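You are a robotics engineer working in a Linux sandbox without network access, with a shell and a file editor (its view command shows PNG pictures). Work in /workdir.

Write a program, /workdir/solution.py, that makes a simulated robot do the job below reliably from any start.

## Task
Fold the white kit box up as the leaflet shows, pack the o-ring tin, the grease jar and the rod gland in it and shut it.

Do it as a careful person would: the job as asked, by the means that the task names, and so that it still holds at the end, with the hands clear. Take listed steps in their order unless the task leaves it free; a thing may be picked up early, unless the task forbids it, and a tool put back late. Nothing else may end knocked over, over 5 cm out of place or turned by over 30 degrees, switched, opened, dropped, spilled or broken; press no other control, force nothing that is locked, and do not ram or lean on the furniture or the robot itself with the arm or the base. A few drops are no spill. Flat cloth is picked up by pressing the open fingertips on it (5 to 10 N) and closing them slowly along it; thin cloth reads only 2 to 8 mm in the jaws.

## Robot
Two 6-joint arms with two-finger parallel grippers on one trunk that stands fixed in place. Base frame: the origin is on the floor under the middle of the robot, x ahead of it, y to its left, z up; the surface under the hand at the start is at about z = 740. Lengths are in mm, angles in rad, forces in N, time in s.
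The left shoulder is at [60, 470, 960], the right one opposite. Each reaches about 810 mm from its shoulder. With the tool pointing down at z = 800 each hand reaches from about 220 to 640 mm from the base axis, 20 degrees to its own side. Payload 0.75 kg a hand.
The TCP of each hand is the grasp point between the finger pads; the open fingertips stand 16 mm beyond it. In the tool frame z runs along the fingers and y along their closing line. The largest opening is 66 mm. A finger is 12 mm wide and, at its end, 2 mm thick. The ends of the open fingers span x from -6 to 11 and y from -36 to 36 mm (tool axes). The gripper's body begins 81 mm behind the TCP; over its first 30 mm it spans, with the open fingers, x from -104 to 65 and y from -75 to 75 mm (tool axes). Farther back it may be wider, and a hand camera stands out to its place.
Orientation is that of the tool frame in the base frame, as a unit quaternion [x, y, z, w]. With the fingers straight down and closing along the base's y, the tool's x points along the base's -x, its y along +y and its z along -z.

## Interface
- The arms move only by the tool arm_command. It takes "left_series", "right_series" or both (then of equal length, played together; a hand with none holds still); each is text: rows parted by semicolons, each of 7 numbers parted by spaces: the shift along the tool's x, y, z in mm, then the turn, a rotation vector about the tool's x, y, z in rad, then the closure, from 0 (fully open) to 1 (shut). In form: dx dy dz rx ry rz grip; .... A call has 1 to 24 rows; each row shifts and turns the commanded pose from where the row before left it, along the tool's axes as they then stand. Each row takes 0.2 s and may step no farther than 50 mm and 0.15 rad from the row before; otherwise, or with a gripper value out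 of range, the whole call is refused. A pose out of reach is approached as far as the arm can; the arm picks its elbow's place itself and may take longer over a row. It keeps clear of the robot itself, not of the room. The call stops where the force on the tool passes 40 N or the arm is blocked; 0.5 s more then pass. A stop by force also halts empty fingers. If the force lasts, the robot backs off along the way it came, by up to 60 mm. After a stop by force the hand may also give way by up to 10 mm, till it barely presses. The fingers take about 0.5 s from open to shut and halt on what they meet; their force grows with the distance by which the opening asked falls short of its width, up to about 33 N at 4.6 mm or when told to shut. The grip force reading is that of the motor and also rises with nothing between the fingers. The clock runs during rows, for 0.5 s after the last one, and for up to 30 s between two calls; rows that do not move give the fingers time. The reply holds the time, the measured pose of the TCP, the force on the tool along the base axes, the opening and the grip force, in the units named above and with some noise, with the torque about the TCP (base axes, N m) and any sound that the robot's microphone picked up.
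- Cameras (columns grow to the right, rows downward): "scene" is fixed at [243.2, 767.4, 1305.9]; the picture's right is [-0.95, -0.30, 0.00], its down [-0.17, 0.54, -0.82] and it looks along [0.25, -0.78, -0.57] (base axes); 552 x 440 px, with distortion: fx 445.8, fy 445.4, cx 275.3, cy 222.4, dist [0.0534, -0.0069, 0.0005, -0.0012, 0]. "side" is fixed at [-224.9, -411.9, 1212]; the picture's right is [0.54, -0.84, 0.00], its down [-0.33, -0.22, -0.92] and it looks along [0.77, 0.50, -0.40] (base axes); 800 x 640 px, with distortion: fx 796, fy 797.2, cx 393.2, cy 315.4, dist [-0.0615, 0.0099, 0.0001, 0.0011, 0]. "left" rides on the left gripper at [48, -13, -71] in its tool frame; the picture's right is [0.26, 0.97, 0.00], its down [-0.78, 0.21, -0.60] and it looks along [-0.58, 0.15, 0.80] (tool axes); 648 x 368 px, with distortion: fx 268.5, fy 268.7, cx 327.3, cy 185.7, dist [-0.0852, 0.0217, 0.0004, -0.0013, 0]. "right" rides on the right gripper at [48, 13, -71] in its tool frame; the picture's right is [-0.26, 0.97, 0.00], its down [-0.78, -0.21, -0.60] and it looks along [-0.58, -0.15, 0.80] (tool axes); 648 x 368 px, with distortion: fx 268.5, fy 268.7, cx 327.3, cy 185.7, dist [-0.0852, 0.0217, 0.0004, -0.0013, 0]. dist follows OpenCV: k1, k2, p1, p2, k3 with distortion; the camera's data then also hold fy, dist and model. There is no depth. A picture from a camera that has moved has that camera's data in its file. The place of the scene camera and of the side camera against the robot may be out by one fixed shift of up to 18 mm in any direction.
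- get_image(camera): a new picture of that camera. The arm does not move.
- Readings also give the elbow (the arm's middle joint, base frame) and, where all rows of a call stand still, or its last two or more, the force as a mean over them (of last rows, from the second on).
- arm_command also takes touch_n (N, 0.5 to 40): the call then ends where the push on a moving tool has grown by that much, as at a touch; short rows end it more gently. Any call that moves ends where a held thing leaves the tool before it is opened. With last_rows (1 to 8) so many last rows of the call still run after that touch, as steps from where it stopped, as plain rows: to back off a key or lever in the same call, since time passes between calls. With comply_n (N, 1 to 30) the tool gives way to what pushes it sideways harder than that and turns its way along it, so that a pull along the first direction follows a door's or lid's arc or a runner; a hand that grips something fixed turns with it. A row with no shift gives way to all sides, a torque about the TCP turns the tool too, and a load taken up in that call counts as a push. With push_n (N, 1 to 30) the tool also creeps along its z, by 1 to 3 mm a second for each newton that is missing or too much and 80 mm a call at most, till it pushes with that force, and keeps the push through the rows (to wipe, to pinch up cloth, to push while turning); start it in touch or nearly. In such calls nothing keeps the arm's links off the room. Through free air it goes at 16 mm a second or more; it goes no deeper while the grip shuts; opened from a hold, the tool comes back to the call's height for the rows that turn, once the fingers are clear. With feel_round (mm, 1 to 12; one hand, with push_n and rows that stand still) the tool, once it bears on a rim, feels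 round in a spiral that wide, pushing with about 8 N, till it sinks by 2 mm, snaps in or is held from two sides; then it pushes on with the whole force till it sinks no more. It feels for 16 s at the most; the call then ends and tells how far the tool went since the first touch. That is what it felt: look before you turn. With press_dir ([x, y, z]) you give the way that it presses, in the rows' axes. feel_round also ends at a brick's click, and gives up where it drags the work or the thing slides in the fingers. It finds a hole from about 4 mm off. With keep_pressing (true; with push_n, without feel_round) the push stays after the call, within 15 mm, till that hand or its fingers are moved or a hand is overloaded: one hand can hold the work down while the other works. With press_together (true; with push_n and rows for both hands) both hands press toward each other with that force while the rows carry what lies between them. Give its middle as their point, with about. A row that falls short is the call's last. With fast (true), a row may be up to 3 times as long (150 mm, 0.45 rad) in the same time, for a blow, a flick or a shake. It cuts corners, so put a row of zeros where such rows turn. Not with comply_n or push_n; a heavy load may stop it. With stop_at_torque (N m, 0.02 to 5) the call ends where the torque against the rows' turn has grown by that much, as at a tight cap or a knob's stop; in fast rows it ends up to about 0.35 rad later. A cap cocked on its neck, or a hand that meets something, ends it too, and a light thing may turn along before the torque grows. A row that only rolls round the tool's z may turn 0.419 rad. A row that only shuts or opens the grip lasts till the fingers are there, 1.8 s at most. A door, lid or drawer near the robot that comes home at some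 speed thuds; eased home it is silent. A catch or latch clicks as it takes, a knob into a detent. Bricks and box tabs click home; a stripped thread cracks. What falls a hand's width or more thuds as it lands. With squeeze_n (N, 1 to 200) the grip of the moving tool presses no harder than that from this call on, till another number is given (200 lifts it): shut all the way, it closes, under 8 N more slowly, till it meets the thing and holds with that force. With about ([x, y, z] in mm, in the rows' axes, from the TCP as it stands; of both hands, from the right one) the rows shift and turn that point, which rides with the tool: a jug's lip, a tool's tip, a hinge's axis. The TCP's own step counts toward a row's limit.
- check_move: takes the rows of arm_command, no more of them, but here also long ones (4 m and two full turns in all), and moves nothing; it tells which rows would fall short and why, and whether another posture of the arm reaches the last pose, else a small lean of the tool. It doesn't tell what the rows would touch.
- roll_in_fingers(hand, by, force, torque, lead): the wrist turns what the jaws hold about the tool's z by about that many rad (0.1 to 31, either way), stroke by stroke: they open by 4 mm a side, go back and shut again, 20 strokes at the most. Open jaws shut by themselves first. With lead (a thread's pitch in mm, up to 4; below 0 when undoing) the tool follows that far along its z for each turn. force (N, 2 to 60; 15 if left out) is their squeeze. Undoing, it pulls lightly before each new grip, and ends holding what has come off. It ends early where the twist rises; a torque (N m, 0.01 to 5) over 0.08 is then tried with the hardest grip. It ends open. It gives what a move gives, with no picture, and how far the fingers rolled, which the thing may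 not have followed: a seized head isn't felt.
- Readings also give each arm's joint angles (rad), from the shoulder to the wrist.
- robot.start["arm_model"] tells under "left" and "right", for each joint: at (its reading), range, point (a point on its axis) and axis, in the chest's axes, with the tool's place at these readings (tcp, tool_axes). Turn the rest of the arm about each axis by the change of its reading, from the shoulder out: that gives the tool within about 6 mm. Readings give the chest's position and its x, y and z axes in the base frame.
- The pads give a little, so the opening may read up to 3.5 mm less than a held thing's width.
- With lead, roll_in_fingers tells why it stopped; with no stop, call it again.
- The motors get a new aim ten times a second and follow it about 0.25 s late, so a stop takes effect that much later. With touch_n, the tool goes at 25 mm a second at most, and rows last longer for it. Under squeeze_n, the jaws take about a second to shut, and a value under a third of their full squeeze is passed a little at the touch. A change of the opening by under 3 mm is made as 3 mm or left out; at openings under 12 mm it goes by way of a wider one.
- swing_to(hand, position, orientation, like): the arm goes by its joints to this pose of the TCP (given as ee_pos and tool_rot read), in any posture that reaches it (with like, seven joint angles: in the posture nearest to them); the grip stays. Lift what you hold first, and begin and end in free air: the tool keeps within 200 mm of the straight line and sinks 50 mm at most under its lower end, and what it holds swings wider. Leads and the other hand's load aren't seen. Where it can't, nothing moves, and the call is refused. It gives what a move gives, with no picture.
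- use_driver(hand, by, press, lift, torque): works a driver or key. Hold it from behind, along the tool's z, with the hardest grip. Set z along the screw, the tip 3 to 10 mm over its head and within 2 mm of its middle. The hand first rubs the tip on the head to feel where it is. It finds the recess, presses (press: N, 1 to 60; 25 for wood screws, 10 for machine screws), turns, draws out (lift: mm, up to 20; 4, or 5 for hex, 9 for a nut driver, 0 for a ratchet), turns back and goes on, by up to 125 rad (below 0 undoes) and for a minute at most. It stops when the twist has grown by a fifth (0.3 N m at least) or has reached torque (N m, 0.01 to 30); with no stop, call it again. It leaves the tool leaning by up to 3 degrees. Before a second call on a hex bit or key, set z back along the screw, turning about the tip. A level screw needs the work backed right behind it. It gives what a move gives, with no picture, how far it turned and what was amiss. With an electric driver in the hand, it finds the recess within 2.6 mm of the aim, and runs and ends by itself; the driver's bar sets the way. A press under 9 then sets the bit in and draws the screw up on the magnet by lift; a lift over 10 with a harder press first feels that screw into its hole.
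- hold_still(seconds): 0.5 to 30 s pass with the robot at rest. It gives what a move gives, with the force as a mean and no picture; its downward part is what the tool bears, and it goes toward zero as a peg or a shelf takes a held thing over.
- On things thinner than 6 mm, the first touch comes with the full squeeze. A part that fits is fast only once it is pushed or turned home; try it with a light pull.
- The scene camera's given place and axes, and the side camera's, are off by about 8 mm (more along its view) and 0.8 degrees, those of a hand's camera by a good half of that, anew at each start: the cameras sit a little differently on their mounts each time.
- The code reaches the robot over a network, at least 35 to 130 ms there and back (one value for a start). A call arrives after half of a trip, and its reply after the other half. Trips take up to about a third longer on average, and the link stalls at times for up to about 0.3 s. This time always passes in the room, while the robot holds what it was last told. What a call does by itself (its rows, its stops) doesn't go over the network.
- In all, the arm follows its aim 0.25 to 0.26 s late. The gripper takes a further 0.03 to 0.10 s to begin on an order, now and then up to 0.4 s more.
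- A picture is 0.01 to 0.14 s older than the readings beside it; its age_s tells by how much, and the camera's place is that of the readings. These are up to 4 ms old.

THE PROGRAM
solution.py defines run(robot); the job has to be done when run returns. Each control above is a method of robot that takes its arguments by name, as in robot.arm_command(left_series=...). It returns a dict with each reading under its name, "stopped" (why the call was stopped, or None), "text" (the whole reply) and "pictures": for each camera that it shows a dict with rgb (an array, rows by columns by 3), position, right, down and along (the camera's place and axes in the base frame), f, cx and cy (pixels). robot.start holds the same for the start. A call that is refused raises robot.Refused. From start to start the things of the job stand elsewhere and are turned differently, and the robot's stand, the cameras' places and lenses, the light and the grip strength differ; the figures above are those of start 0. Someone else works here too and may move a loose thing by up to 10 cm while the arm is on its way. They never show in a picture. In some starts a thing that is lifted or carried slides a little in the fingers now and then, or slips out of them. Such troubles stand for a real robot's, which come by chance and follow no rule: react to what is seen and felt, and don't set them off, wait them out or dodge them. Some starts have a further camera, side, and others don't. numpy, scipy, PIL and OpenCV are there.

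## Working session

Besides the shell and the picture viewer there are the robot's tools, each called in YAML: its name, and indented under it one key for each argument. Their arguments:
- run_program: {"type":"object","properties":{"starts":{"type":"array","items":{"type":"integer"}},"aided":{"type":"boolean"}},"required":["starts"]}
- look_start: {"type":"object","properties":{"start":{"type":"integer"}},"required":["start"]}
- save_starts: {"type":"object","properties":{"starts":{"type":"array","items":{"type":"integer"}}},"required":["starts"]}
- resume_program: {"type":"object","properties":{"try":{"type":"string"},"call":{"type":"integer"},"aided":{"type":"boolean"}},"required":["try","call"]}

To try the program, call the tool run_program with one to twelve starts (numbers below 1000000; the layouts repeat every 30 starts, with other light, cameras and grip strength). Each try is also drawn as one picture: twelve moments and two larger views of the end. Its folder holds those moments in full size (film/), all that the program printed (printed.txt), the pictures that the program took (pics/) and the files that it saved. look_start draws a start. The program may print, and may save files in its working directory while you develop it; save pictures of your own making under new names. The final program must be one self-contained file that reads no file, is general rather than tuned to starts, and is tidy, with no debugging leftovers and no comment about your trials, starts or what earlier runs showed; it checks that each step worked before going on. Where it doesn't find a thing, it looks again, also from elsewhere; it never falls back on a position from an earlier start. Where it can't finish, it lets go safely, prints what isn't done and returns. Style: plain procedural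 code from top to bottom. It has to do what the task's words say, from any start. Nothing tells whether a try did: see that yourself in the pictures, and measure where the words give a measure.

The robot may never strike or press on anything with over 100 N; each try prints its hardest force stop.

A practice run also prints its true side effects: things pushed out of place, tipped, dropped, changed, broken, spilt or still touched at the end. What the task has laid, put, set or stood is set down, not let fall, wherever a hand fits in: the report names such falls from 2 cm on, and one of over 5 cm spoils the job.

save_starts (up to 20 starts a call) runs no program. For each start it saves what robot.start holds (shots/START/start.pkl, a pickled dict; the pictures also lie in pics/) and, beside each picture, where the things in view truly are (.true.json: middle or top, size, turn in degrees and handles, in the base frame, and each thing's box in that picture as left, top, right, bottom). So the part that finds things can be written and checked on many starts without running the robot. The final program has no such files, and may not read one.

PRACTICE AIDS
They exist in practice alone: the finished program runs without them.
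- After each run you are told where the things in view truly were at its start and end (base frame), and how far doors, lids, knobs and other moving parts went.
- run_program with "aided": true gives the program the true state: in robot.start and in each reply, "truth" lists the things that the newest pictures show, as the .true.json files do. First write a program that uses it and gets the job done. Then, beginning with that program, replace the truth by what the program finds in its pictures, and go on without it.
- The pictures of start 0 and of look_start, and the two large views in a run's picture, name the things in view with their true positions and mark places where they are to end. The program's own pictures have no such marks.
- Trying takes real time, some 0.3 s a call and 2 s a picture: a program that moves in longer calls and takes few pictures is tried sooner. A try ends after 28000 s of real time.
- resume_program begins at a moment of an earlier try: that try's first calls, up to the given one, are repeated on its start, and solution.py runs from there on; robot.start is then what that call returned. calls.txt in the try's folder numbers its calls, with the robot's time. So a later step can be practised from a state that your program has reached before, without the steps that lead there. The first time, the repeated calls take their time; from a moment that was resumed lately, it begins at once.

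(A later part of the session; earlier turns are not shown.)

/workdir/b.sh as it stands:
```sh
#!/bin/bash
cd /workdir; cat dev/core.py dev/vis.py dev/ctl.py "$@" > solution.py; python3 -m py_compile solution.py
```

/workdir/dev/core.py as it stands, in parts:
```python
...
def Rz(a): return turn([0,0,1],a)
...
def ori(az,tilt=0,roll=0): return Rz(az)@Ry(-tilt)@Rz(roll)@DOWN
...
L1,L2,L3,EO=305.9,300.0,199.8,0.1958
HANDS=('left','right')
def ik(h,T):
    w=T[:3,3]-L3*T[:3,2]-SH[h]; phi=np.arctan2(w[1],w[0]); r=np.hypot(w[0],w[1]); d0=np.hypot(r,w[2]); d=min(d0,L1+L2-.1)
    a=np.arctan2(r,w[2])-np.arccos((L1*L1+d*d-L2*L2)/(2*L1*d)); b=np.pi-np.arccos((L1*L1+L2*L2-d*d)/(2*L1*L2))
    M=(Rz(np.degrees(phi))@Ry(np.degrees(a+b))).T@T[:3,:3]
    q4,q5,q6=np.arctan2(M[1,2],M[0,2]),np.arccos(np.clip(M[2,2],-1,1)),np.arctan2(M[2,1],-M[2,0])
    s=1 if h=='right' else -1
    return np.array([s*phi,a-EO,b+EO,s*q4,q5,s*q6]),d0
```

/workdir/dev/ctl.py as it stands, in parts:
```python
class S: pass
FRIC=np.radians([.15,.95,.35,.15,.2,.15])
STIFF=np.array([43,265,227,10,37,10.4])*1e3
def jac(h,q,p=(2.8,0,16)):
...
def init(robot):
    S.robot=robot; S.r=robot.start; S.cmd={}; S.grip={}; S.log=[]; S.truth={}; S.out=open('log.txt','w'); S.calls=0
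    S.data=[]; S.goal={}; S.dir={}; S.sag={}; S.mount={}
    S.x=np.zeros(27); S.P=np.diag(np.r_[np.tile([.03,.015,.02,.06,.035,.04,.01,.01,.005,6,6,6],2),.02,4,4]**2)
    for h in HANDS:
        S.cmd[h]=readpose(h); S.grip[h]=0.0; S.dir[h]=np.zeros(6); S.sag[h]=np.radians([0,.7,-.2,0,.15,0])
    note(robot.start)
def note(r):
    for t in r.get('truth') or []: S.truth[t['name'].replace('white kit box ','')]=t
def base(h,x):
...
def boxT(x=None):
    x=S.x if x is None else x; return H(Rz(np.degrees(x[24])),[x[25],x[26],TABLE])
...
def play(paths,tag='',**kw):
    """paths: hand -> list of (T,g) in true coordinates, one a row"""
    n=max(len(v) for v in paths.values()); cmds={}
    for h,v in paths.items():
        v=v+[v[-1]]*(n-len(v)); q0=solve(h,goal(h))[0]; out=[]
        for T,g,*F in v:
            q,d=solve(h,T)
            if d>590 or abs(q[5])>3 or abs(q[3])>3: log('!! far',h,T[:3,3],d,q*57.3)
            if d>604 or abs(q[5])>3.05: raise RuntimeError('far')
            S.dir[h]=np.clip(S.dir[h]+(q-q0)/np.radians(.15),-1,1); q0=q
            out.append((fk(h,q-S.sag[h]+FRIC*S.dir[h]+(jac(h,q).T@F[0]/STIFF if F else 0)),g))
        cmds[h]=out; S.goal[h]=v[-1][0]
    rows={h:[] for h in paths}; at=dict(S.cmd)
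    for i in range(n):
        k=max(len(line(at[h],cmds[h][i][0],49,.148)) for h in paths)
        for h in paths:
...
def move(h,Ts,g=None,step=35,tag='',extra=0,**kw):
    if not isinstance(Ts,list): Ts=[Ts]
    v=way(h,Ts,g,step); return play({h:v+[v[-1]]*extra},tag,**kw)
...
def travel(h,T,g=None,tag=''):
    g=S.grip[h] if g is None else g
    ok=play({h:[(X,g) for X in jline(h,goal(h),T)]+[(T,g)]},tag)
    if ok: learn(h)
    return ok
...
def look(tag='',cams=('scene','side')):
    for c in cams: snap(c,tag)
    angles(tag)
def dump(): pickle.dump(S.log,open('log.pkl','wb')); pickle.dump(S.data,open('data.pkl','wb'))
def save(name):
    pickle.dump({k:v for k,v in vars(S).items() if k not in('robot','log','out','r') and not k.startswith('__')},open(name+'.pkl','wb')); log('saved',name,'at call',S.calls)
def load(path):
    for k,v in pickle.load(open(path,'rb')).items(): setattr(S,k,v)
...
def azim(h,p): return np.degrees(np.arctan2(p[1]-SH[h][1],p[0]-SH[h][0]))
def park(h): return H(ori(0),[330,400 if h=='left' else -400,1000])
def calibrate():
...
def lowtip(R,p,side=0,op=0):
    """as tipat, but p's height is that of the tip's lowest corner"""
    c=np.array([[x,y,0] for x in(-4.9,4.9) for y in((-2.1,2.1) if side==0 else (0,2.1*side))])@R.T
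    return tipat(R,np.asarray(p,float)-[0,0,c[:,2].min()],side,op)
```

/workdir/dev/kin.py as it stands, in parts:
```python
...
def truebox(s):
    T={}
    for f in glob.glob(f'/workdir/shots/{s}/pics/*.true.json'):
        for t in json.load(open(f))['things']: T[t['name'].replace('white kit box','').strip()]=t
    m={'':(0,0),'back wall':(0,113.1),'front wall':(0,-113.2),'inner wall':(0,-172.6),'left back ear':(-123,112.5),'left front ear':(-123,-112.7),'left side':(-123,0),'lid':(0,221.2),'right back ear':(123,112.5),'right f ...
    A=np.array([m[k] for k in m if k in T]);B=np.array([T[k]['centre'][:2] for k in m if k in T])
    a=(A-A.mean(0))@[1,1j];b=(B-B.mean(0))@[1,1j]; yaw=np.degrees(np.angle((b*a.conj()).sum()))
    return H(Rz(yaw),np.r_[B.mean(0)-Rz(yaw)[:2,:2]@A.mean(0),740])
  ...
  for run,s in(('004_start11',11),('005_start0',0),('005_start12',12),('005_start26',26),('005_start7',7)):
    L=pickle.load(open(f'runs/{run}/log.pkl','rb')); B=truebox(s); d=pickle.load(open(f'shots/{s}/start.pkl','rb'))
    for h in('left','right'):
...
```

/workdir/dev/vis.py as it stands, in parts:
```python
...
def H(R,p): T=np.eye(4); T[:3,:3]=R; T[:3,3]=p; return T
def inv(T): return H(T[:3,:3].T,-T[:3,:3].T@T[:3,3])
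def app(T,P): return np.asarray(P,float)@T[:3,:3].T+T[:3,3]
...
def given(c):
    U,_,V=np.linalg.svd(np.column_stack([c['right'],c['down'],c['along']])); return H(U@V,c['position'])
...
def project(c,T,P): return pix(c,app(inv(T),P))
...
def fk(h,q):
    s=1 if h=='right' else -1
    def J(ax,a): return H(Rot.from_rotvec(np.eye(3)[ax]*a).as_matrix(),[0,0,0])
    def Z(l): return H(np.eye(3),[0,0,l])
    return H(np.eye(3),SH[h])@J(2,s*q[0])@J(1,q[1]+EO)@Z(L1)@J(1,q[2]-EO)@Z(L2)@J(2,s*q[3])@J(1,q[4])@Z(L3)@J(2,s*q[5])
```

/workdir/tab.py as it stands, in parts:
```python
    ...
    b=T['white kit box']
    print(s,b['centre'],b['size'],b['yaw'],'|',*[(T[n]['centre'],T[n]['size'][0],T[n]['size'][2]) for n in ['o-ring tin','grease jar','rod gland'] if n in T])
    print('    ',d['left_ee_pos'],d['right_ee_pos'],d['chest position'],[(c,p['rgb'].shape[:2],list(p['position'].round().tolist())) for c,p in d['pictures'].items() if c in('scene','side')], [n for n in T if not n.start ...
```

View /workdir/v/m.png

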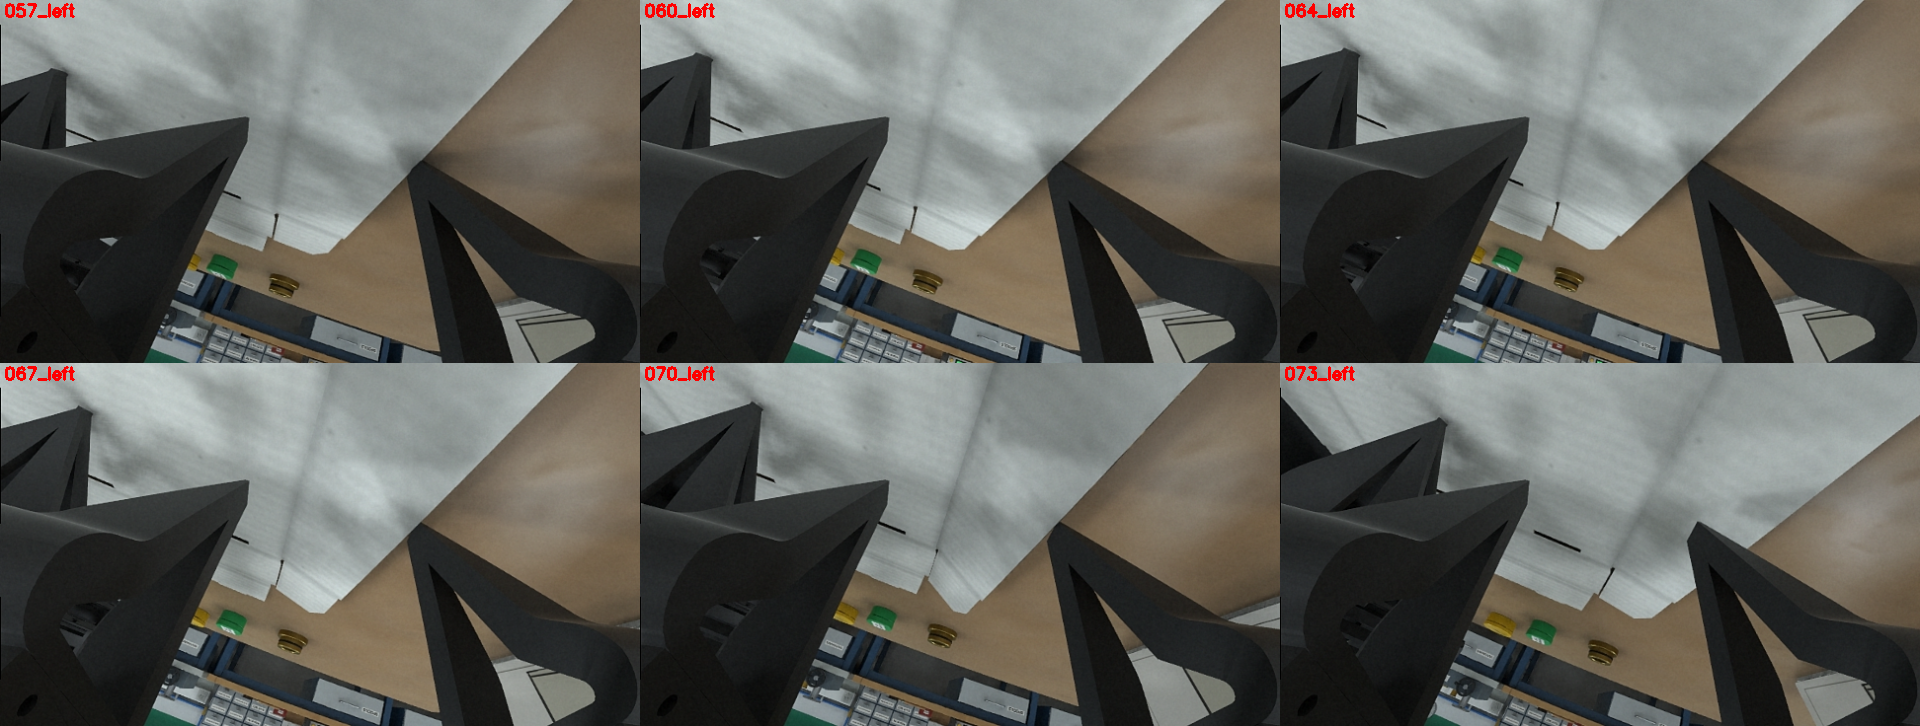

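```bash
cd /workdir && cat > dev/stiff.py <<'E'
import sys,pickle
exec(open('dev/core.py').read()); exec(open('dev/vis.py').read())
np.set_printoptions(precision=3)
st=pickle.load(open('shots/14/start.pkl','rb'))
for j in st['arm_model']['right']['joints'] if 'joints' in st['arm_model']['right'] else []: print(j)
if 'joints' not in st['arm_model']['right']: print(st['arm_model']['right'])
for f in sys.argv[1:]:
  D=pickle.load(open(f,'rb'))
  for h in HANDS:
    X=[];Y=[]
    for d in D:
        if not d['last']: continue
        q=np.array(d[h+'_joint angles'])[[0,1,3,4,5,6]]; qc=ik(h,d['cmd'][h])[0]
        T=fk(h,q); J=np.array([np.r_[(fk(h,q+e)[:3,3]-T[:3,3])/1e3,Rot.from_matrix(fk(h,q+e)[:3,:3]@T[:3,:3].T).as_rotvec()]/1e-5 for e in np.eye(6)*1e-5])
        tau=-J@np.r_[d[h+'_wrist_force'],d[h+'_torque']]
        X.append(qc-q);Y.append(tau)
    X=np.array(X);Y=np.array(Y)
    print(h)
    for x,y in zip(X,Y): print(x*57.3,y)
    for j in range(6):
        p=np.polyfit(X[:,j],Y[:,j],1); print(j,p,np.std(Y[:,j]-np.polyval(p,X[:,j])))
E
python3 dev/stiff.py runs/007_start14/data.pkl
```

```text
{'at': [0.59394, 0.24592, 0.0, 1.40359, 0.00087, 1.505, 0.59184], 'range': [[-3.05433, 3.05433], [-1.81514, 1.22173], [0.0, 0.0], [0.03491, 3.10669], [-3.05433, 3.05433], [-1.8326, 2.19911], [-3.05433, 3.05433]], 'point': [[60.0, -470.0, -48.1], [60.0, -470.0, 0.0], [60.0, -470.0, 0.0], [168.4, -396.8, 276.5], [333.6, -285.2, 260.7], [416.3, -229.4, 252.8], [415.1, -230.1, 148.1]], 'axis': [[0.0, 0.0, 1.0], [-0.5597, 0.8287, 0.0], [0.0, 0.0, 0.0], [-0.5597, 0.8287, 0.0], [0.8261, 0.5579, -0.0788], [-0.5596, 0.8288, 0.0009], [-0.0113, -0.0066, -0.9999]], 'slides': [False, False, False, False, False, False, False], 'tcp': [414.1, -230.7, 53.1], 'tool_axes': [[-0.9999, -0.0012, 0.0105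], [-0.0013, 1.0, -0.0065], [-0.0105, -0.0066, -0.9999]]}
left
[ 0.25   0.014 -0.293 -0.651  0.057  0.558] [ 0.081 -0.491  0.089  0.063  0.353  0.009]
[ 0.25   0.014 -0.293 -0.708  0.057  0.558] [ 0.033 -0.115  0.916  0.051  0.686  0.021]
[ 0.25   0.014 -0.293 -0.708  0.057  0.558] [0.298 0.06  0.994 0.243 0.609 0.04 ]
[ 0.25   0.014 -0.293 -0.708  0.057  0.558] [ 0.093 -0.041  1.363  0.08   0.915  0.02 ]
[-0.071  0.542 -0.395  0.221 -0.229 -0.195] [-1.405 -1.026 -4.841  0.701 -3.854  0.018]
[-0.307  0.601  0.31  -0.066 -0.261 -0.257] [ 1.01   2.453  2.154 -0.139  0.542  0.057]
[-0.205  0.824  0.044 -0.158 -0.595 -0.2  ] [-0.646  2.929 -0.462 -0.104 -1.782  0.028]
[-0.068 -1.18   1.099 -0.466 -0.349  0.118] [ 2.124  2.107  5.985 -0.529  3.78   0.128]
[ 2.406 -0.561  1.012  0.746  1.127 -0.044] [ 7.646  2.152  6.6    0.808  5.359 -0.031]
[ 2.36  -1.213  0.751  0.694  1.239  0.42 ] [7.773 0.388 5.742 1.323 5.563 0.111]
[ 2.365 -1.123  0.97   0.396  1.273  0.293] [8.275 1.819 8.33  0.693 6.811 0.036]
[ 2.123 -1.262  1.156  0.368  1.152  0.044] [8.349 1.137 7.683 0.899 6.656 0.03 ]
[ 1.819 -0.601  0.969 -0.125  1.119  0.506] [6.709 2.641 8.257 0.35  6.278 0.098]
[ 0.074 -1.891  0.643 -0.477 -0.611  0.218] [ 1.56  -0.55   4.336 -0.56   3.348 -0.043]
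[-0.314  0.606 -0.551 -0.416 -0.158  0.13 ] [-1.635 -0.948 -4.893  0.425 -3.636 -0.038]
0 [192.079   0.186] 1.0605723142593273
1 [-6.391  0.796] 1.3500737643270733
2 [357.31    0.807] 1.6408785984665466
3 [44.805  0.394] 0.3359146802507594
4 [222.9     1.089] 2.2549465012199863
5 [1.404 0.027] 0.04839996695671305
right
[ 0.424  0.763 -1.553  0.43   0.11   0.15 ] [ 0.031 -2.039 -5.952  0.057 -5.285  0.053]
[ 0.285 -0.107  0.712  0.558 -1.452  0.196] [-0.166 -1.991 -5.511 -0.096 -4.692 -0.017]
[ 0.294 -0.061  1.201  0.54  -1.413  0.224] [-0.102  0.879 -1.363 -0.106 -1.839 -0.035]
[ 0.237  3.695  1.774  0.803  2.559 -0.289] [ 0.268 14.945 12.855  0.063  6.448 -0.045]
[-0.005  0.158 -0.303  0.006  0.187  0.13 ] [-0.15  14.05  11.418  0.038  5.376 -0.003]
[-0.005  0.158 -0.36   0.006  0.187  0.13 ] [-0.247 13.317 10.802  0.015  5.101 -0.026]
[-0.005  0.215 -0.36   0.006  0.187  0.13 ] [ 0.462 13.756 10.588  0.091  4.713 -0.059]
[-0.005  0.215 -0.36   0.006  0.187  0.13 ] [-0.193 13.847 10.341  0.013  4.544 -0.018]
[-0.291  0.445 -0.59  -0.108 -0.329  0.13 ] [-1.224 13.695  9.109 -0.14   3.519  0.004]
[-0.635  0.445 -0.704 -0.223 -0.443  0.13 ] [-1.595 14.393  8.834 -0.178  2.945  0.025]
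[-0.635  0.445 -0.704 -0.223 -0.443  0.13 ] [-1.143 14.082  8.387 -0.101  2.557  0.06 ]
[-0.692  0.559 -0.704 -0.28  -0.443  0.13 ] [-2.443 14.238  8.467 -0.373  2.614  0.008]
[-0.807  0.559 -0.761 -0.28  -0.443  0.13 ] [-2.084 13.616  7.932 -0.323  2.242 -0.006]
[-0.807  0.559 -0.761 -0.28  -0.443  0.13 ] [-1.621 13.068  7.607 -0.257  2.097 -0.008]
[-0.807  0.559 -0.761 -0.28  -0.443  0.13 ] [-2.516 13.479  7.736 -0.332  2.139  0.072]
0 [114.832  -0.387] 0.4075783442151636
1 [99.126  9.896] 5.8262376117365395
2 [-5.453  6.723] 5.768564981985118
3 [14.927 -0.12 ] 0.12056567168409482
4 [130.629   2.536] 2.707841221238154
5 [ 4.866 -0.009] 0.0357048609059571
```

```bash
cd /workdir && cat > dev/stiff.py <<'E'
import sys,pickle
exec(open('dev/core.py').read()); exec(open('dev/vis.py').read())
np.set_printoptions(precision=2)
for h in HANDS:
    X=[];Y=[];Z=[];Tq=[]
    for f in sys.argv[1:]:
      for d in pickle.load(open(f,'rb')):
        if not d['last']: continue
        q=np.array(d[h+'_joint angles'])[[0,1,3,4,5,6]]; qc=ik(h,d['cmd'][h])[0]
        T=fk(h,q); J=np.array([np.r_[(fk(h,q+e)[:3,3]-T[:3,3])/1e3,Rot.from_matrix(fk(h,q+e)[:3,:3]@T[:3,:3].T).as_rotvec()]/1e-5 for e in np.eye(6)*1e-5])
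        w=lambda q:app(fk(h,q),[0,0,-L3])/1e3
        Jw=np.array([(w(q+e)-w(q))/1e-5 for e in np.eye(6)*1e-5])
        X.append(qc-q);Y.append(-J[:,:3]@d[h+'_wrist_force']);Z.append(-Jw@d[h+'_wrist_force']);Tq.append(-J[:,3:]@d[h+'_torque'])
    X=np.array(X);Y=np.array(Y);Z=np.array(Z);Tq=np.array(Tq)
    print(h)
    for x,y,z,t in zip(X,Y,Z,Tq): print(x*57.3,y,z[:3],t[3:])
E
python3 dev/stiff.py runs/007_start14/data.pkl
```

```text
left
[ 0.25  0.01 -0.29 -0.65  0.06  0.56] [ 0.09 -0.45  0.13  0.06  0.39  0.  ] [ 0.08 -0.84 -0.26] [ 0.   -0.04  0.01]
[ 0.25  0.01 -0.29 -0.71  0.06  0.56] [ 0.05 -0.13  0.9   0.01  0.67  0.  ] [ 0.03 -0.8   0.23] [0.04 0.01 0.02]
[ 0.25  0.01 -0.29 -0.71  0.06  0.56] [0.34 0.05 0.99 0.21 0.61 0.  ] [ 0.31 -0.55  0.39] [0.03 0.   0.04]
[ 0.25  0.01 -0.29 -0.71  0.06  0.56] [ 0.11 -0.04  1.36  0.05  0.91  0.  ] [ 0.08 -0.96  0.45] [0.03 0.   0.02]
[-0.07  0.54 -0.39  0.22 -0.23 -0.19] [-1.24 -0.74 -4.55  0.56 -3.54  0.  ] [ 0.44  2.44 -1.38] [ 0.14 -0.32  0.02]
[-0.31  0.6   0.31 -0.07 -0.26 -0.26] [ 1.22  2.73  2.43 -0.29  0.86  0.  ] [0.79 1.92 1.62] [ 0.15 -0.32  0.06]
[-0.2   0.82  0.04 -0.16 -0.59 -0.2 ] [-0.52  3.12 -0.27 -0.26 -1.59  0.  ] [0.18 4.37 0.98] [ 0.15 -0.19  0.03]
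[-0.07 -1.18  1.1  -0.47 -0.35  0.12] [ 2.34  2.25  6.13 -0.66  4.    0.  ] [ 0.45 -1.32  2.55] [ 0.14 -0.22  0.13]
[ 2.41 -0.56  1.01  0.75  1.13 -0.04] [7.35 1.66 6.1  0.77 4.73 0.  ] [ 5.33 -2.09  2.36] [ 0.04  0.62 -0.03]
[ 2.36 -1.21  0.75  0.69  1.24  0.42] [ 7.55 -0.24  5.12  1.09  4.81  0.  ] [ 5.52 -3.91  1.45] [0.23 0.75 0.11]
[ 2.36 -1.12  0.97  0.4   1.27  0.29] [8.08 1.4  7.91 0.59 6.3  0.  ] [ 5.28 -3.68  2.83] [0.1  0.51 0.04]
[ 2.12 -1.26  1.16  0.37  1.15  0.04] [8.09 0.59 7.13 0.86 6.01 0.  ] [ 5.5  -4.23  2.31] [0.04 0.64 0.03]
[ 1.82 -0.6   0.97 -0.13  1.12  0.51] [6.45 1.94 7.55 0.26 5.49 0.  ] [ 4.03 -2.65  2.97] [0.09 0.79 0.1 ]
[ 0.07 -1.89  0.64 -0.48 -0.61  0.22] [ 1.64 -0.29  4.6  -0.42  3.67  0.  ] [-0.03 -3.53  1.35] [-0.14 -0.32 -0.04]
[-0.31  0.61 -0.55 -0.42 -0.16  0.13] [-1.82 -1.22 -5.17  0.55 -3.95  0.  ] [ 0.07  2.28 -1.66] [-0.12  0.31 -0.04]
right
[ 0.42  0.76 -1.55  0.43  0.11  0.15] [ 0.03 -1.67 -5.58 -0.02 -4.91  0.  ] [-0.07  3.25 -0.67] [ 0.08 -0.37  0.05]
[ 0.28 -0.11  0.71  0.56 -1.45  0.2 ] [-0.17 -1.62 -5.14 -0.06 -4.32  0.  ] [-0.22  2.7  -0.82] [-0.04 -0.37 -0.02]
[ 0.29 -0.06  1.2   0.54 -1.41  0.22] [-0.08  1.29 -0.95 -0.02 -1.43  0.  ] [-0.1   2.72  0.48] [-0.09 -0.41 -0.03]
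[ 0.24  3.7   1.77  0.8   2.56 -0.29] [ 0.26 15.1  13.01  0.13  6.6   0.  ] [0.3 8.5 6.4] [-0.07 -0.16 -0.05]
[-0.    0.16 -0.3   0.01  0.19  0.13] [-0.14 14.27 11.64  0.06  5.6   0.  ] [-0.05  8.67  6.04] [-0.02 -0.22 -0.  ]
[-0.    0.16 -0.36  0.01  0.19  0.13] [-0.28 13.46 10.95  0.03  5.25  0.  ] [-0.17  8.22  5.7 ] [-0.02 -0.15 -0.03]
[-0.    0.22 -0.36  0.01  0.19  0.13] [ 0.42 13.95 10.78  0.15  4.9   0.  ] [0.41 9.04 5.87] [-0.06 -0.19 -0.06]
[-0.    0.22 -0.36  0.01  0.19  0.13] [-0.19 13.83 10.32  0.04  4.53  0.  ] [-0.11  9.3   5.8 ] [-0.03  0.02 -0.02]
[-0.29  0.44 -0.59 -0.11 -0.33  0.13] [-1.22 13.49  8.9  -0.15  3.31  0.  ] [-1.   10.18  5.6 ] [0.01 0.21 0.  ]
[-0.64  0.44 -0.7  -0.22 -0.44  0.13] [-1.6  14.3   8.75 -0.22  2.86  0.  ] [-1.33 11.46  5.9 ] [0.04 0.09 0.03]
[-0.64  0.44 -0.7  -0.22 -0.44  0.13] [-1.08 14.19  8.49 -0.13  2.66  0.  ] [-0.9  11.53  5.84] [ 0.03 -0.1   0.06]
[-0.69  0.56 -0.7  -0.28 -0.44  0.13] [-2.43 14.26  8.49 -0.38  2.64  0.  ] [-2.04 11.64  5.86] [ 0.   -0.02  0.01]
[-0.81  0.56 -0.76 -0.28 -0.44  0.13] [-2.09 13.87  8.19 -0.32  2.5   0.  ] [-1.75 11.38  5.7 ] [-0.01 -0.26 -0.01]
[-0.81  0.56 -0.76 -0.28 -0.44  0.13] [-1.62 13.42  7.96 -0.23  2.45  0.  ] [-1.36 10.98  5.52] [-0.02 -0.35 -0.01]
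[-0.81  0.56 -0.76 -0.28 -0.44  0.13] [-2.46 13.67  7.93 -0.38  2.33  0.  ] [-2.06 11.35  5.61] [ 0.05 -0.19  0.07]
```

```bash
cd /workdir && cat > dev/lay.py <<'E'
import sys,pickle,json,glob
exec(open('dev/core.py').read()); exec(open('dev/vis.py').read())
ims=[]
for s in range(30):
    th={}
    for f in glob.glob(f'shots/{s}/pics/*.true.json'):
        for t in json.load(open(f))['things']: th[t['name']]=t
    b=th['white kit box']; B=H(Rz(b['yaw']),[*b['centre'][:2],740])
    print(s,b['centre'][:2],b['yaw'],[(n[:3],th[n]['centre'][:2]) for n in('o-ring tin','grease jar','rod gland') if n in th],th.get('leaflet',{}).get('centre'),[n for n in th if 'kit box' not in n and n not in('o-ring tin','grease jar','rod gland')])
    st=pickle.load(open(f'shots/{s}/start.pkl','rb'))
    X,Y=np.meshgrid(np.arange(850,50,-2.5),np.arange(700,-500,-2.5),indexing='ij'); P=np.stack([X,Y,X*0+740],-1)
    out=np.zeros(X.shape+(3,),np.uint8)
    for cam in('side','scene'):
        c=st['pictures'][cam]; u=project(c,given(c),P).astype(np.float32); hh,ww=c['rgb'].shape[:2]
        ok=(u[...,0]>0)&(u[...,0]<ww-1)&(u[...,1]>0)&(u[...,1]<hh-1)&(app(inv(given(c)),P)[...,2]>50)
        im=cv2.remap(c['rgb'],u[...,0],u[...,1],cv2.INTER_LINEAR); out[ok]=im[ok]
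    for x in range(100,851,100): out[int((850-x)/2.5),::4]=(0,255,255)
    for y in range(-400,700,100): out[::4,int((700-y)/2.5)]=(0,255,255) if y else (255,0,0)
    cv2.putText(out,str(s),(5,25),0,.8,(255,0,0),2); ims.append(out)
for k in range(2):
    a=ims[k*16:k*16+16]; a+=[a[0]*0]*(16-len(a))
    cv2.imwrite(f'v/lay{k}.png',np.vstack([np.hstack(a[i*4:i*4+4]) for i in range(4)])[...,::-1])
E
python3 dev/lay.py
```

```text
0 [455.0, 49.0] 8.0 [('o-r', [486.0, -245.0]), ('gre', [586.0, -260.0]), ('rod', [350.0, -176.0])] None []
1 [406.0, 84.0] -5.0 [('o-r', [422.0, -319.0]), ('gre', [303.0, -162.0]), ('rod', [499.0, -224.0])] None []
2 [327.0, 68.0] -17.0 [('o-r', [379.0, -245.0]), ('gre', [431.0, -143.0]), ('rod', [525.0, -182.0])] None []
3 [405.0, 93.0] 8.0 [('o-r', [538.0, -180.0]), ('gre', [359.0, -160.0]), ('rod', [637.0, -136.0])] None []
4 [440.0, 98.0] -15.0 [('o-r', [427.0, -229.0]), ('gre', [596.0, -105.0]), ('rod', [567.0, -279.0])] None []
5 [413.0, 46.0] -23.0 [('o-r', [331.0, -240.0]), ('gre', [575.0, -118.0]), ('rod', [534.0, -320.0])] None []
6 [455.0, 185.0] 11.0 [('o-r', [289.0, -164.0]), ('gre', [384.0, -243.0]), ('rod', [501.0, -144.0])] None []
7 [401.0, 111.0] -1.0 [('o-r', [496.0, -212.0]), ('gre', [422.0, -141.0]), ('rod', [587.0, -193.0])] None []
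8 [415.0, 178.0] -48.0 [('o-r', [472.0, -109.0]), ('gre', [559.0, -280.0]), ('rod', [349.0, -245.0])] None []
9 [426.0, 88.0] 15.0 [('o-r', [428.0, -270.0]), ('gre', [597.0, -193.0]), ('rod', [559.0, -109.0])] None []
10 [455.0, 169.0] -21.0 [('o-r', [439.0, -183.0]), ('gre', [534.0, -103.0]), ('rod', [518.0, -231.0])] None []
11 [411.0, 10.0] 0.0 [('o-r', [415.0, -220.0]), ('gre', [394.0, -332.0]), ('rod', [535.0, -248.0])] None []
12 [435.0, 21.0] -9.0 [('o-r', [310.0, -276.0]), ('gre', [302.0, -192.0]), ('rod', [549.0, -233.0])] None []
13 [418.0, 53.0] -11.0 [('o-r', [311.0, -264.0]), ('gre', [469.0, -228.0]), ('rod', [547.0, -319.0])] None []
14 [394.0, 176.0] 2.0 [('o-r', [342.0, -240.0]), ('gre', [422.0, -163.0]), ('rod', [517.0, -145.0])] None []
15 [351.0, 105.0] 29.0 [('o-r', [443.0, -368.0]), ('gre', [341.0, -176.0]), ('rod', [437.0, -235.0])] None []
16 [473.0, 92.0] -23.0 [('o-r', [523.0, -301.0]), ('gre', [446.0, -186.0]), ('rod', [531.0, -216.0])] None []
17 [440.0, 103.0] -9.0 [('o-r', [383.0, -241.0]), ('gre', [565.0, -192.0]), ('rod', [383.0, -149.0])] None []
18 [295.0, 168.0] 42.0 [('o-r', [534.0, 3.0]), ('gre', [551.0, -161.0]), ('rod', [391.0, -51.0])] [592.0, 477.0, 873.0] ['leaflet']
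19 [392.0, 64.0] 39.0 [('o-r', [542.0, -227.0]), ('gre', [391.0, -253.0]), ('rod', [615.0, -332.0])] None []
20 [432.0, 236.0] 22.0 [('o-r', [363.0, -160.0]), ('gre', [430.0, -70.0]), ('rod', [556.0, -138.0])] None []
21 [454.0, 95.0] -18.0 [('o-r', [531.0, -234.0]), ('gre', [319.0, -153.0]), ('rod', [395.0, -343.0])] None []
22 [351.0, 107.0] -10.0 [('o-r', [263.0, -196.0]), ('gre', [451.0, -121.0]), ('rod', [594.0, -119.0])] None []
23 [355.0, 124.0] 0.0 [('o-r', [513.0, -308.0]), ('gre', [343.0, -188.0]), ('rod', [427.0, -140.0])] None []
24 [445.0, 60.0] -14.0 [('o-r', [352.0, -178.0]), ('gre', [617.0, -69.0]), ('rod', [543.0, -188.0])] None []
25 [457.0, 94.0] -10.0 [('o-r', [354.0, -175.0]), ('gre', [446.0, -170.0]), ('rod', [527.0, -206.0])] None []
26 [388.0, 42.0] -6.0 [('o-r', [306.0, -241.0]), ('gre', [536.0, -163.0]), ('rod', [406.0, -210.0])] None []
27 [435.0, 185.0] 23.0 [('o-r', [516.0, -78.0]), ('gre', [343.0, -143.0]), ('rod', [418.0, -72.0])] None []
28 [376.0, 179.0] -16.0 [('o-r', [583.0, -236.0]), ('gre', [330.0, -132.0]), ('rod', [436.0, -209.0])] None []
29 [446.0, 116.0] 23.0 [('o-r', [395.0, -137.0]), ('gre', [577.0, -116.0]), ('rod', [554.0, -314.0])] None []
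```

View /workdir/v/lay0.png

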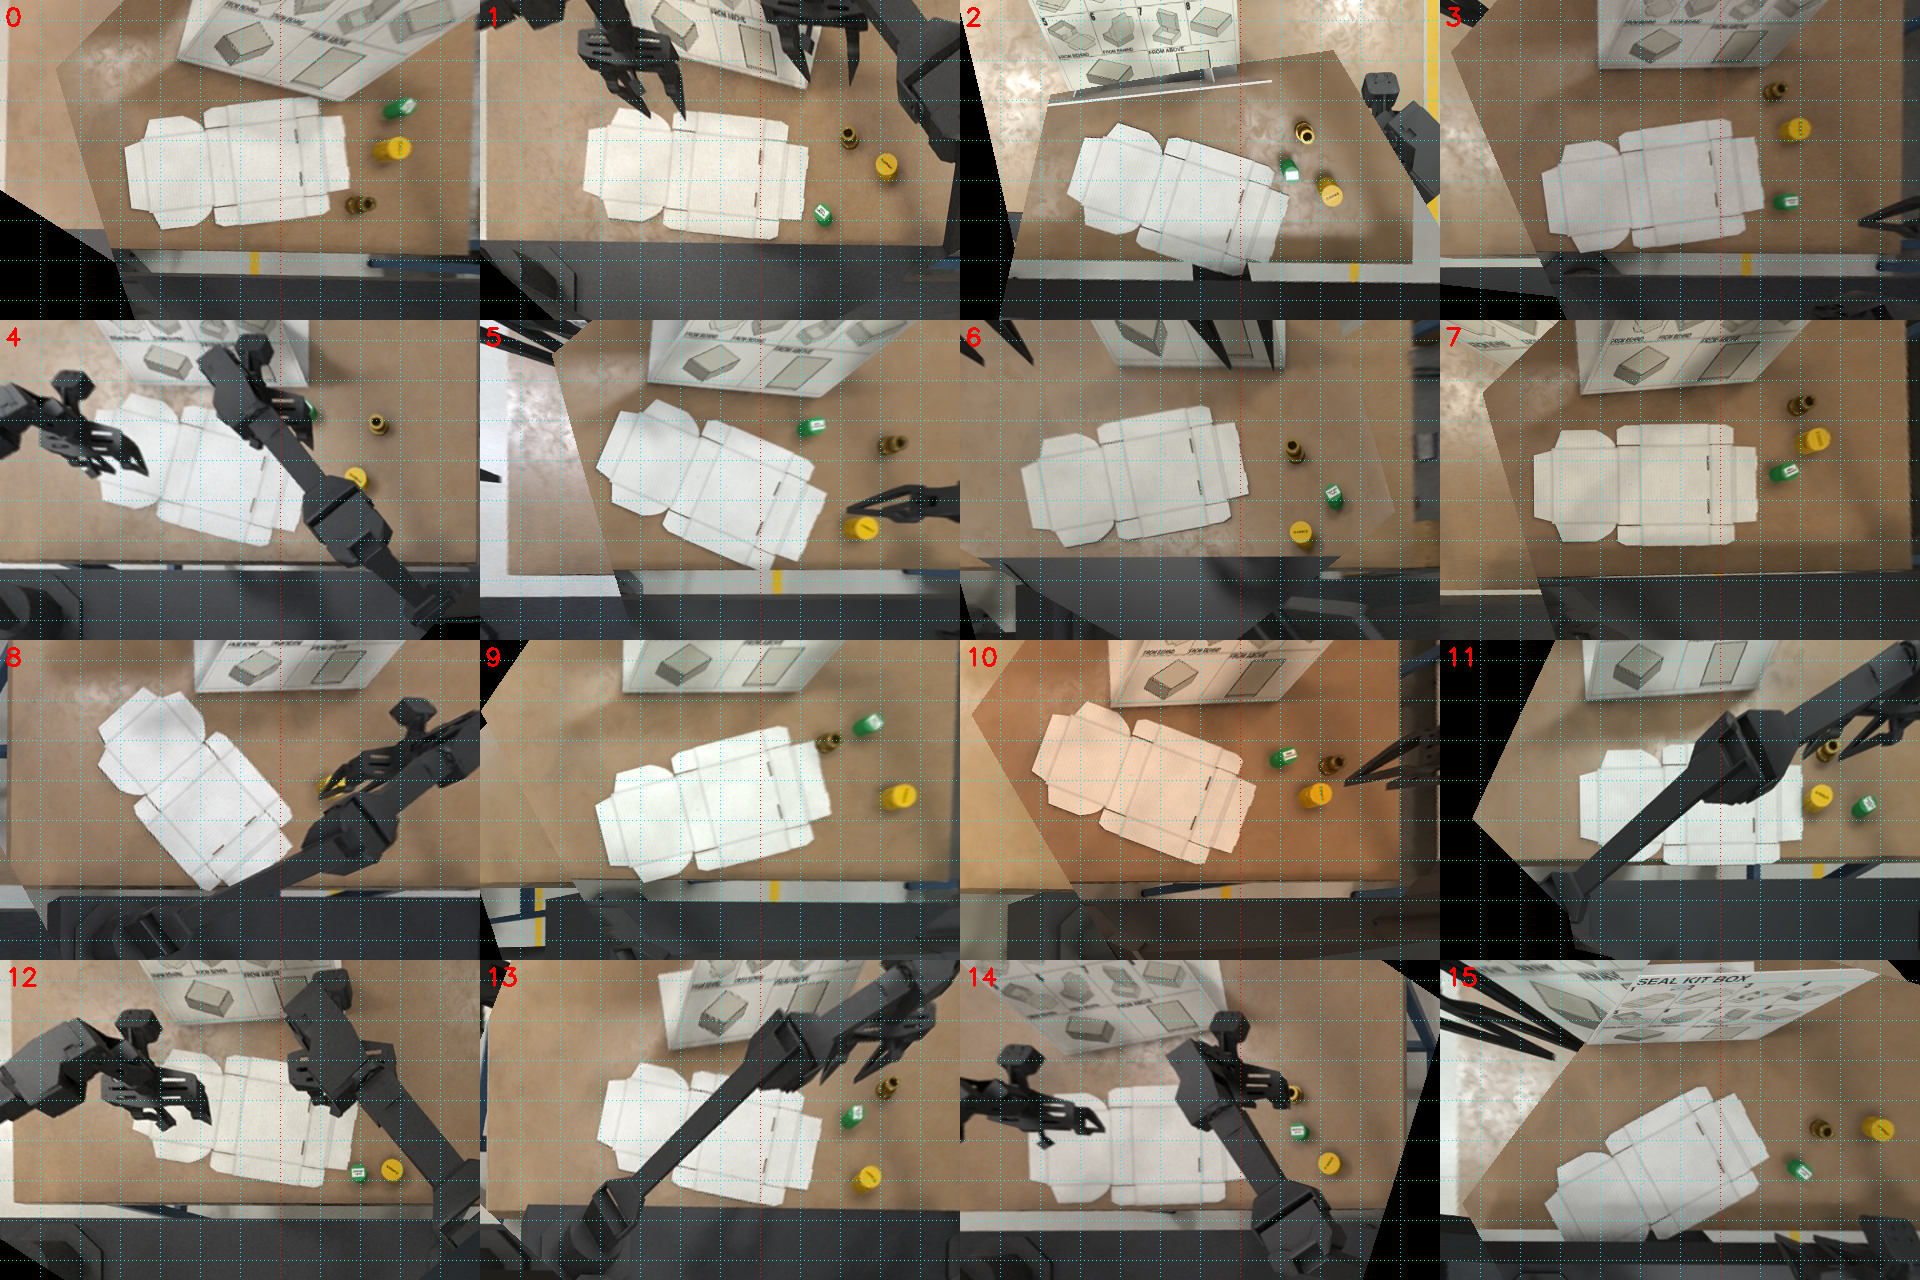

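View /workdir/v/lay1.png

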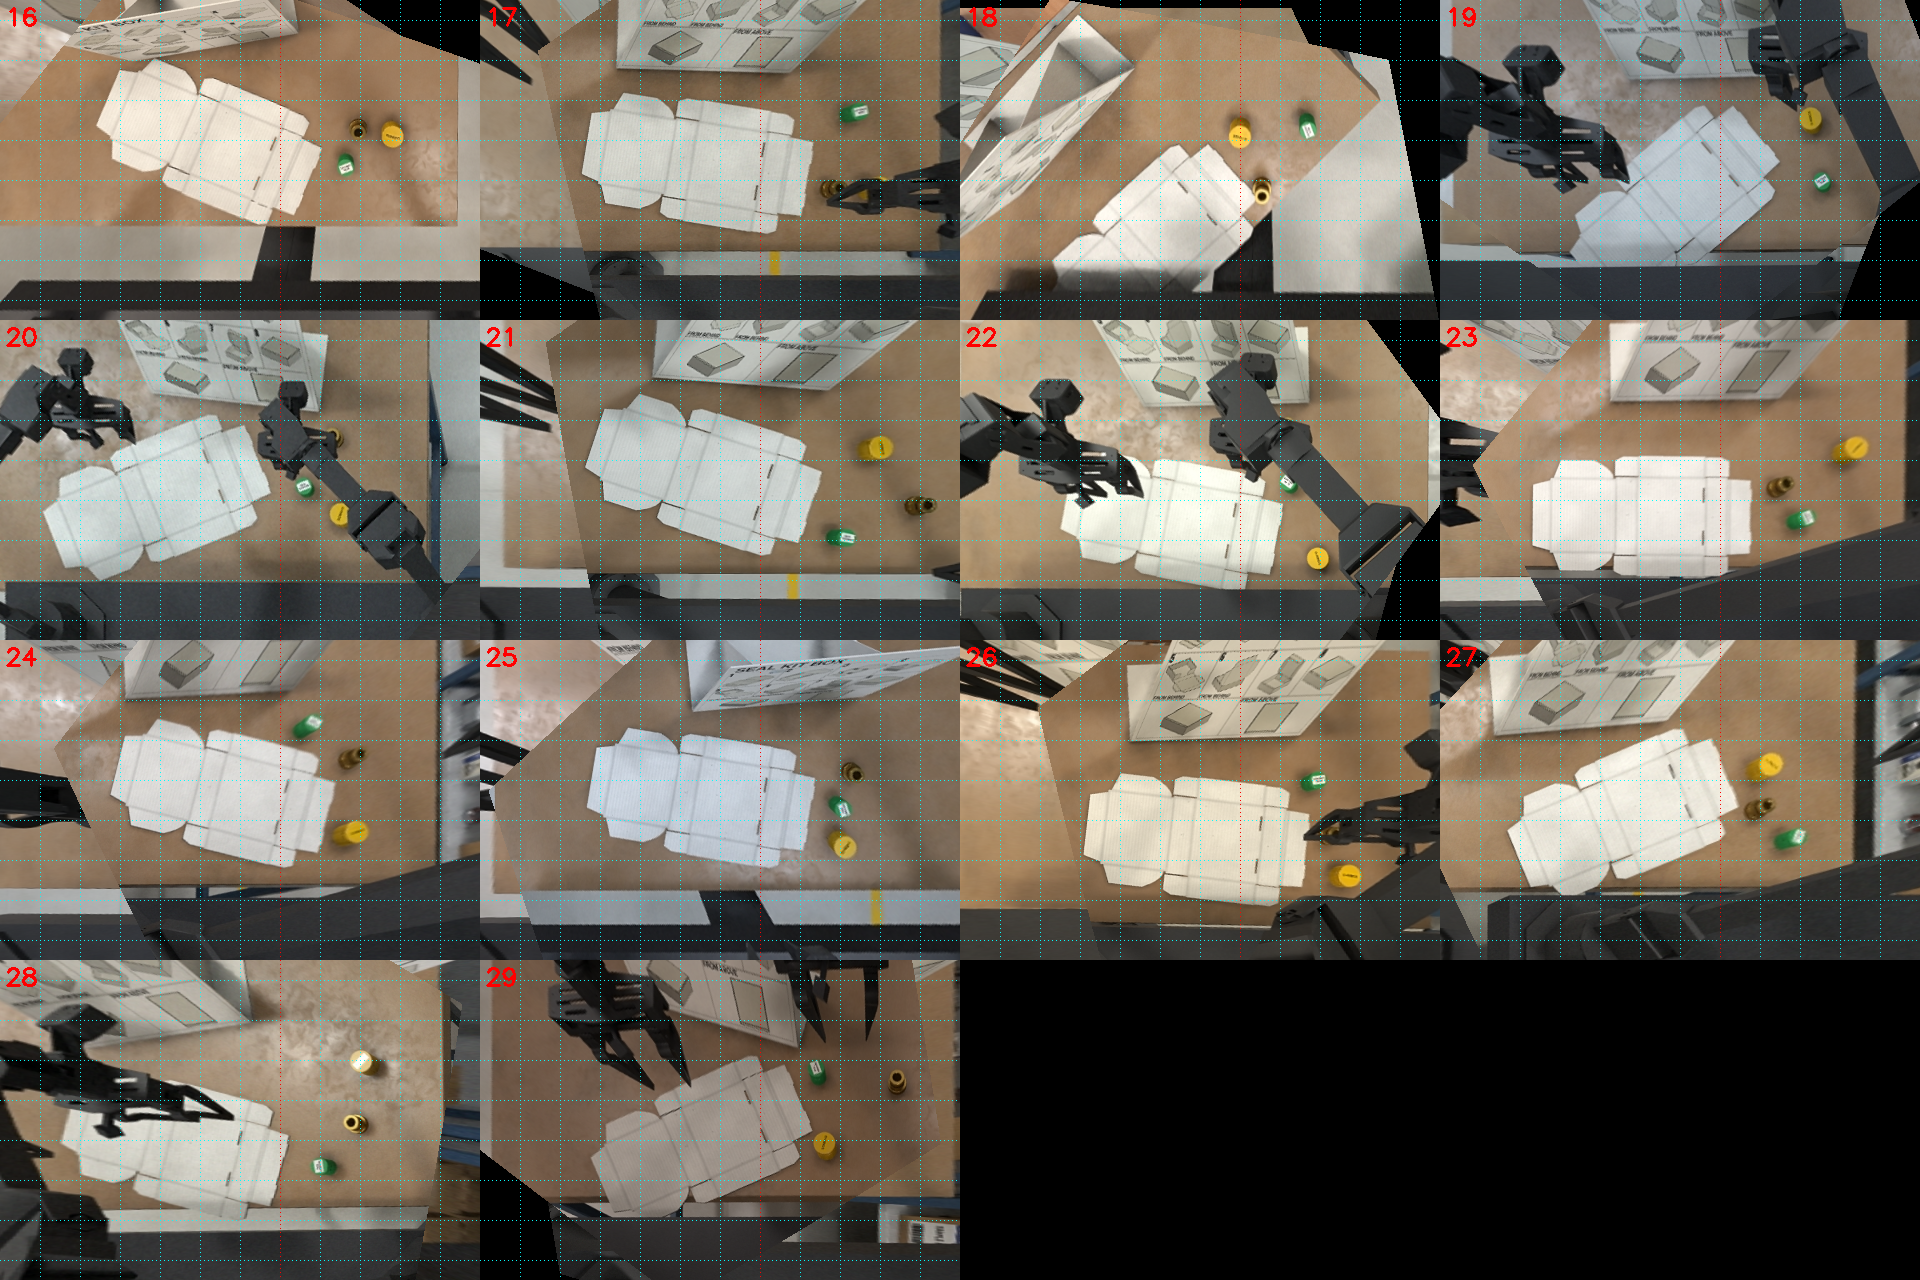

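```bash
cd /workdir && python3 - <<'E'
s=open('dev/ctl.py').read()
s=s.replace("STIFF=np.array([43,265,227,10,37,10.4])*1e3","STIFF=np.array([150,200,170,60,85,40])*1e3")
s=s.replace("if d>590 or abs(q[5])>3 or abs(q[3])>3:","if d>590 or abs(q[5])>3 or abs(q[3])>3 or q[1]>1.16:")
open('dev/ctl.py','w').write(s)
E
cat > dev/e5.py <<'E'
def run(robot):
    init(robot)
    try:
        calibrate(); save('cal')
        for h,p,tilt,roll in(('left',[0,150,0],0,0),('right',[0,-120,0],15,60)):
            B=boxT(); yaw=np.degrees(S.x[24])
            R=ori(azim(h,app(B,p))-yaw,tilt,roll); p=np.array(p)
            travel(h,lowtip(R,p+[0,0,100]),1.0); move(h,lowtip(R,p+[0,0,10]),tag='hover')
            T=lowtip(R,p+[0,0,2]); move(h,T,step=3,tag='touch')
            for F in([0,0,-5],[0,0,-10],[0,0,-15],[0,0,-20],[3,0,-20],[6,0,-20],[-3,0,-20],[-6,0,-20],[0,3,-20],[0,6,-20],[0,-3,-20],[0,-6,-20],[0,0,-10],[0,0,0]):
                play({h:[(T,1.,np.array(F))]*3},str(F))
            look('p',('scene',))
            move(h,lowtip(R,p+[0,0,100])); travel(h,park(h))
    finally: dump()
E
./b.sh dev/e5.py
```

```text
(no output)
```

run_program:
  starts: [26]
  aided: true

```text
start 26: the program ran to its end; ended at 131 s after 73 calls; force stops 0; side effects: none; picture: runs/008_start26/film.png
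truly, at the start (base frame, mm): white kit box middle [388.0, 42.0, 741.0], turned -6.0 degrees; o-ring tin middle [306.0, -241.0, 751.0], turned -98.0 degrees; white kit box inside top [388.0, 44.0, 743.0], turned -6.0 degrees; grease jar middle [536.0, -163.0, 752.0], turned 99.0 degrees; rod gland middle [406.0, -210.0, 751.0], turned -26.0 degrees; white kit box left side middle [265.0, 54.0, 741.0], turned to 0.0 degrees (shut 90.0, open 0.0); white kit box back wall middle [399.0, 155.0, 741.0], turned to -0.0 degrees (shut 90.0, open 0.0); white kit box front wall middle [377.0, -70.0, 741.0], turned to -0.0 degrees (shut 90.0, open 0.0); white kit box left back ear middle [276.0, 166.0, 741.0], turned to 0.0 degrees (shut 90.0, open 0.0); white kit box left front ear middle [255.0, -58.0, 741.0], turned to -0.0 degrees (shut 90.0, open 0.0); white kit box wall top middle [374.0, -100.0, 741.0], turned to -0.0 degrees (shut 90.0, open 0.0); white kit box right side middle [511.0, 30.0, 741.0], turned to 0.0 degrees (shut 90.0, open 0.0); white kit box inner wall middle [371.0, -129.0, 741.0], turned to -0.0 degrees (shut 90.0, open 0.0); white kit box right back ear middle [521.0, 142.0, 741.0], turned to 0.0 degrees (shut 90.0, open 0.0); white kit box right front ear middle [499.0, -82.0, 741.0], turned to -0.0 degrees (shut 90.0, open 0.0); white kit box lid middle [410.0, 263.0, 741.0], turned to 0.0 degrees (shut 90.0, open 0.0)
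truly, at the end (base frame, mm): white kit box middle [385.0, 41.0, 742.0], turned -6.0 degrees; o-ring tin middle [306.0, -241.0, 751.0], turned -98.0 degrees; white kit box inside top [385.0, 43.0, 743.0], turned -6.0 degrees; grease jar middle [536.0, -163.0, 752.0], turned 99.0 degrees; rod gland middle [406.0, -210.0, 751.0], turned -26.0 degrees; white kit box lid flap middle [417.0, 364.0, 741.0], turned to 0.0 degrees (shut 90.0, open 0.0); white kit box left lid wing middle [295.0, 276.0, 742.0], turned to 0.3 degrees (shut 90.0, open 0.0); white kit box lid middle [407.0, 261.0, 741.0], turned to 0.0 degrees (shut 90.0, open 0.0); white kit box right lid wing middle [519.0, 253.0, 742.0], turned to 0.3 degrees (shut 90.0, open 0.0); white kit box left back ear middle [274.0, 165.0, 742.0], turned to 0.0 degrees (shut 90.0, open 0.0); white kit box back wall middle [396.0, 154.0, 742.0], turned to -0.0 degrees (shut 90.0, open 0.0); white kit box inner wall middle [368.0, -131.0, 742.0], turned to 0.0 degrees (shut 90.0, open 0.0); white kit box wall top middle [371.0, -102.0, 742.0], turned to 1.0 degrees (shut 90.0, open 0.0); white kit box right back ear middle [519.0, 141.0, 742.0], turned to -0.0 degrees (shut 90.0, open 0.0); white kit box front wall middle [374.0, -72.0, 742.0], turned to -0.0 degrees (shut 90.0, open 0.0); white kit box left front ear middle [252.0, -59.0, 742.0], turned to 0.0 degrees (shut 90.0, open 0.0)
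truly, parts that move: white kit box left side turns from 90 (shut) to 0 (open) degrees: 0 at the start, 0 to 0 on the way, 0 at the end; white kit box back wall turns from 90 (shut) to 0 (open) degrees: -0 at the start, -0.1 to -0 on the way, -0 at the end; white kit box front wall turns from 90 (shut) to 0 (open) degrees: -0 at the start, -0.1 to -0 on the way, -0 at the end; white kit box left back ear turns from 90 (shut) to 0 (open) degrees: 0 at the start, 0 to 0 on the way, 0 at the end; white kit box left front ear turns from 90 (shut) to 0 (open) degrees: -0 at the start, -0 to -0 on the way, 0 at the end; white kit box wall top turns from 90 (shut) to 0 (open) degrees: -0 at the start, -0 to 1 on the way, 1 at the end; white kit box right side turns from 90 (shut) to 0 (open) degrees: 0 at the start, 0 to 0 on the way, 0 at the end; white kit box inner wall turns from 90 (shut) to 0 (open) degrees: -0 at the start, -0 to -0 on the way, 0 at the end
```

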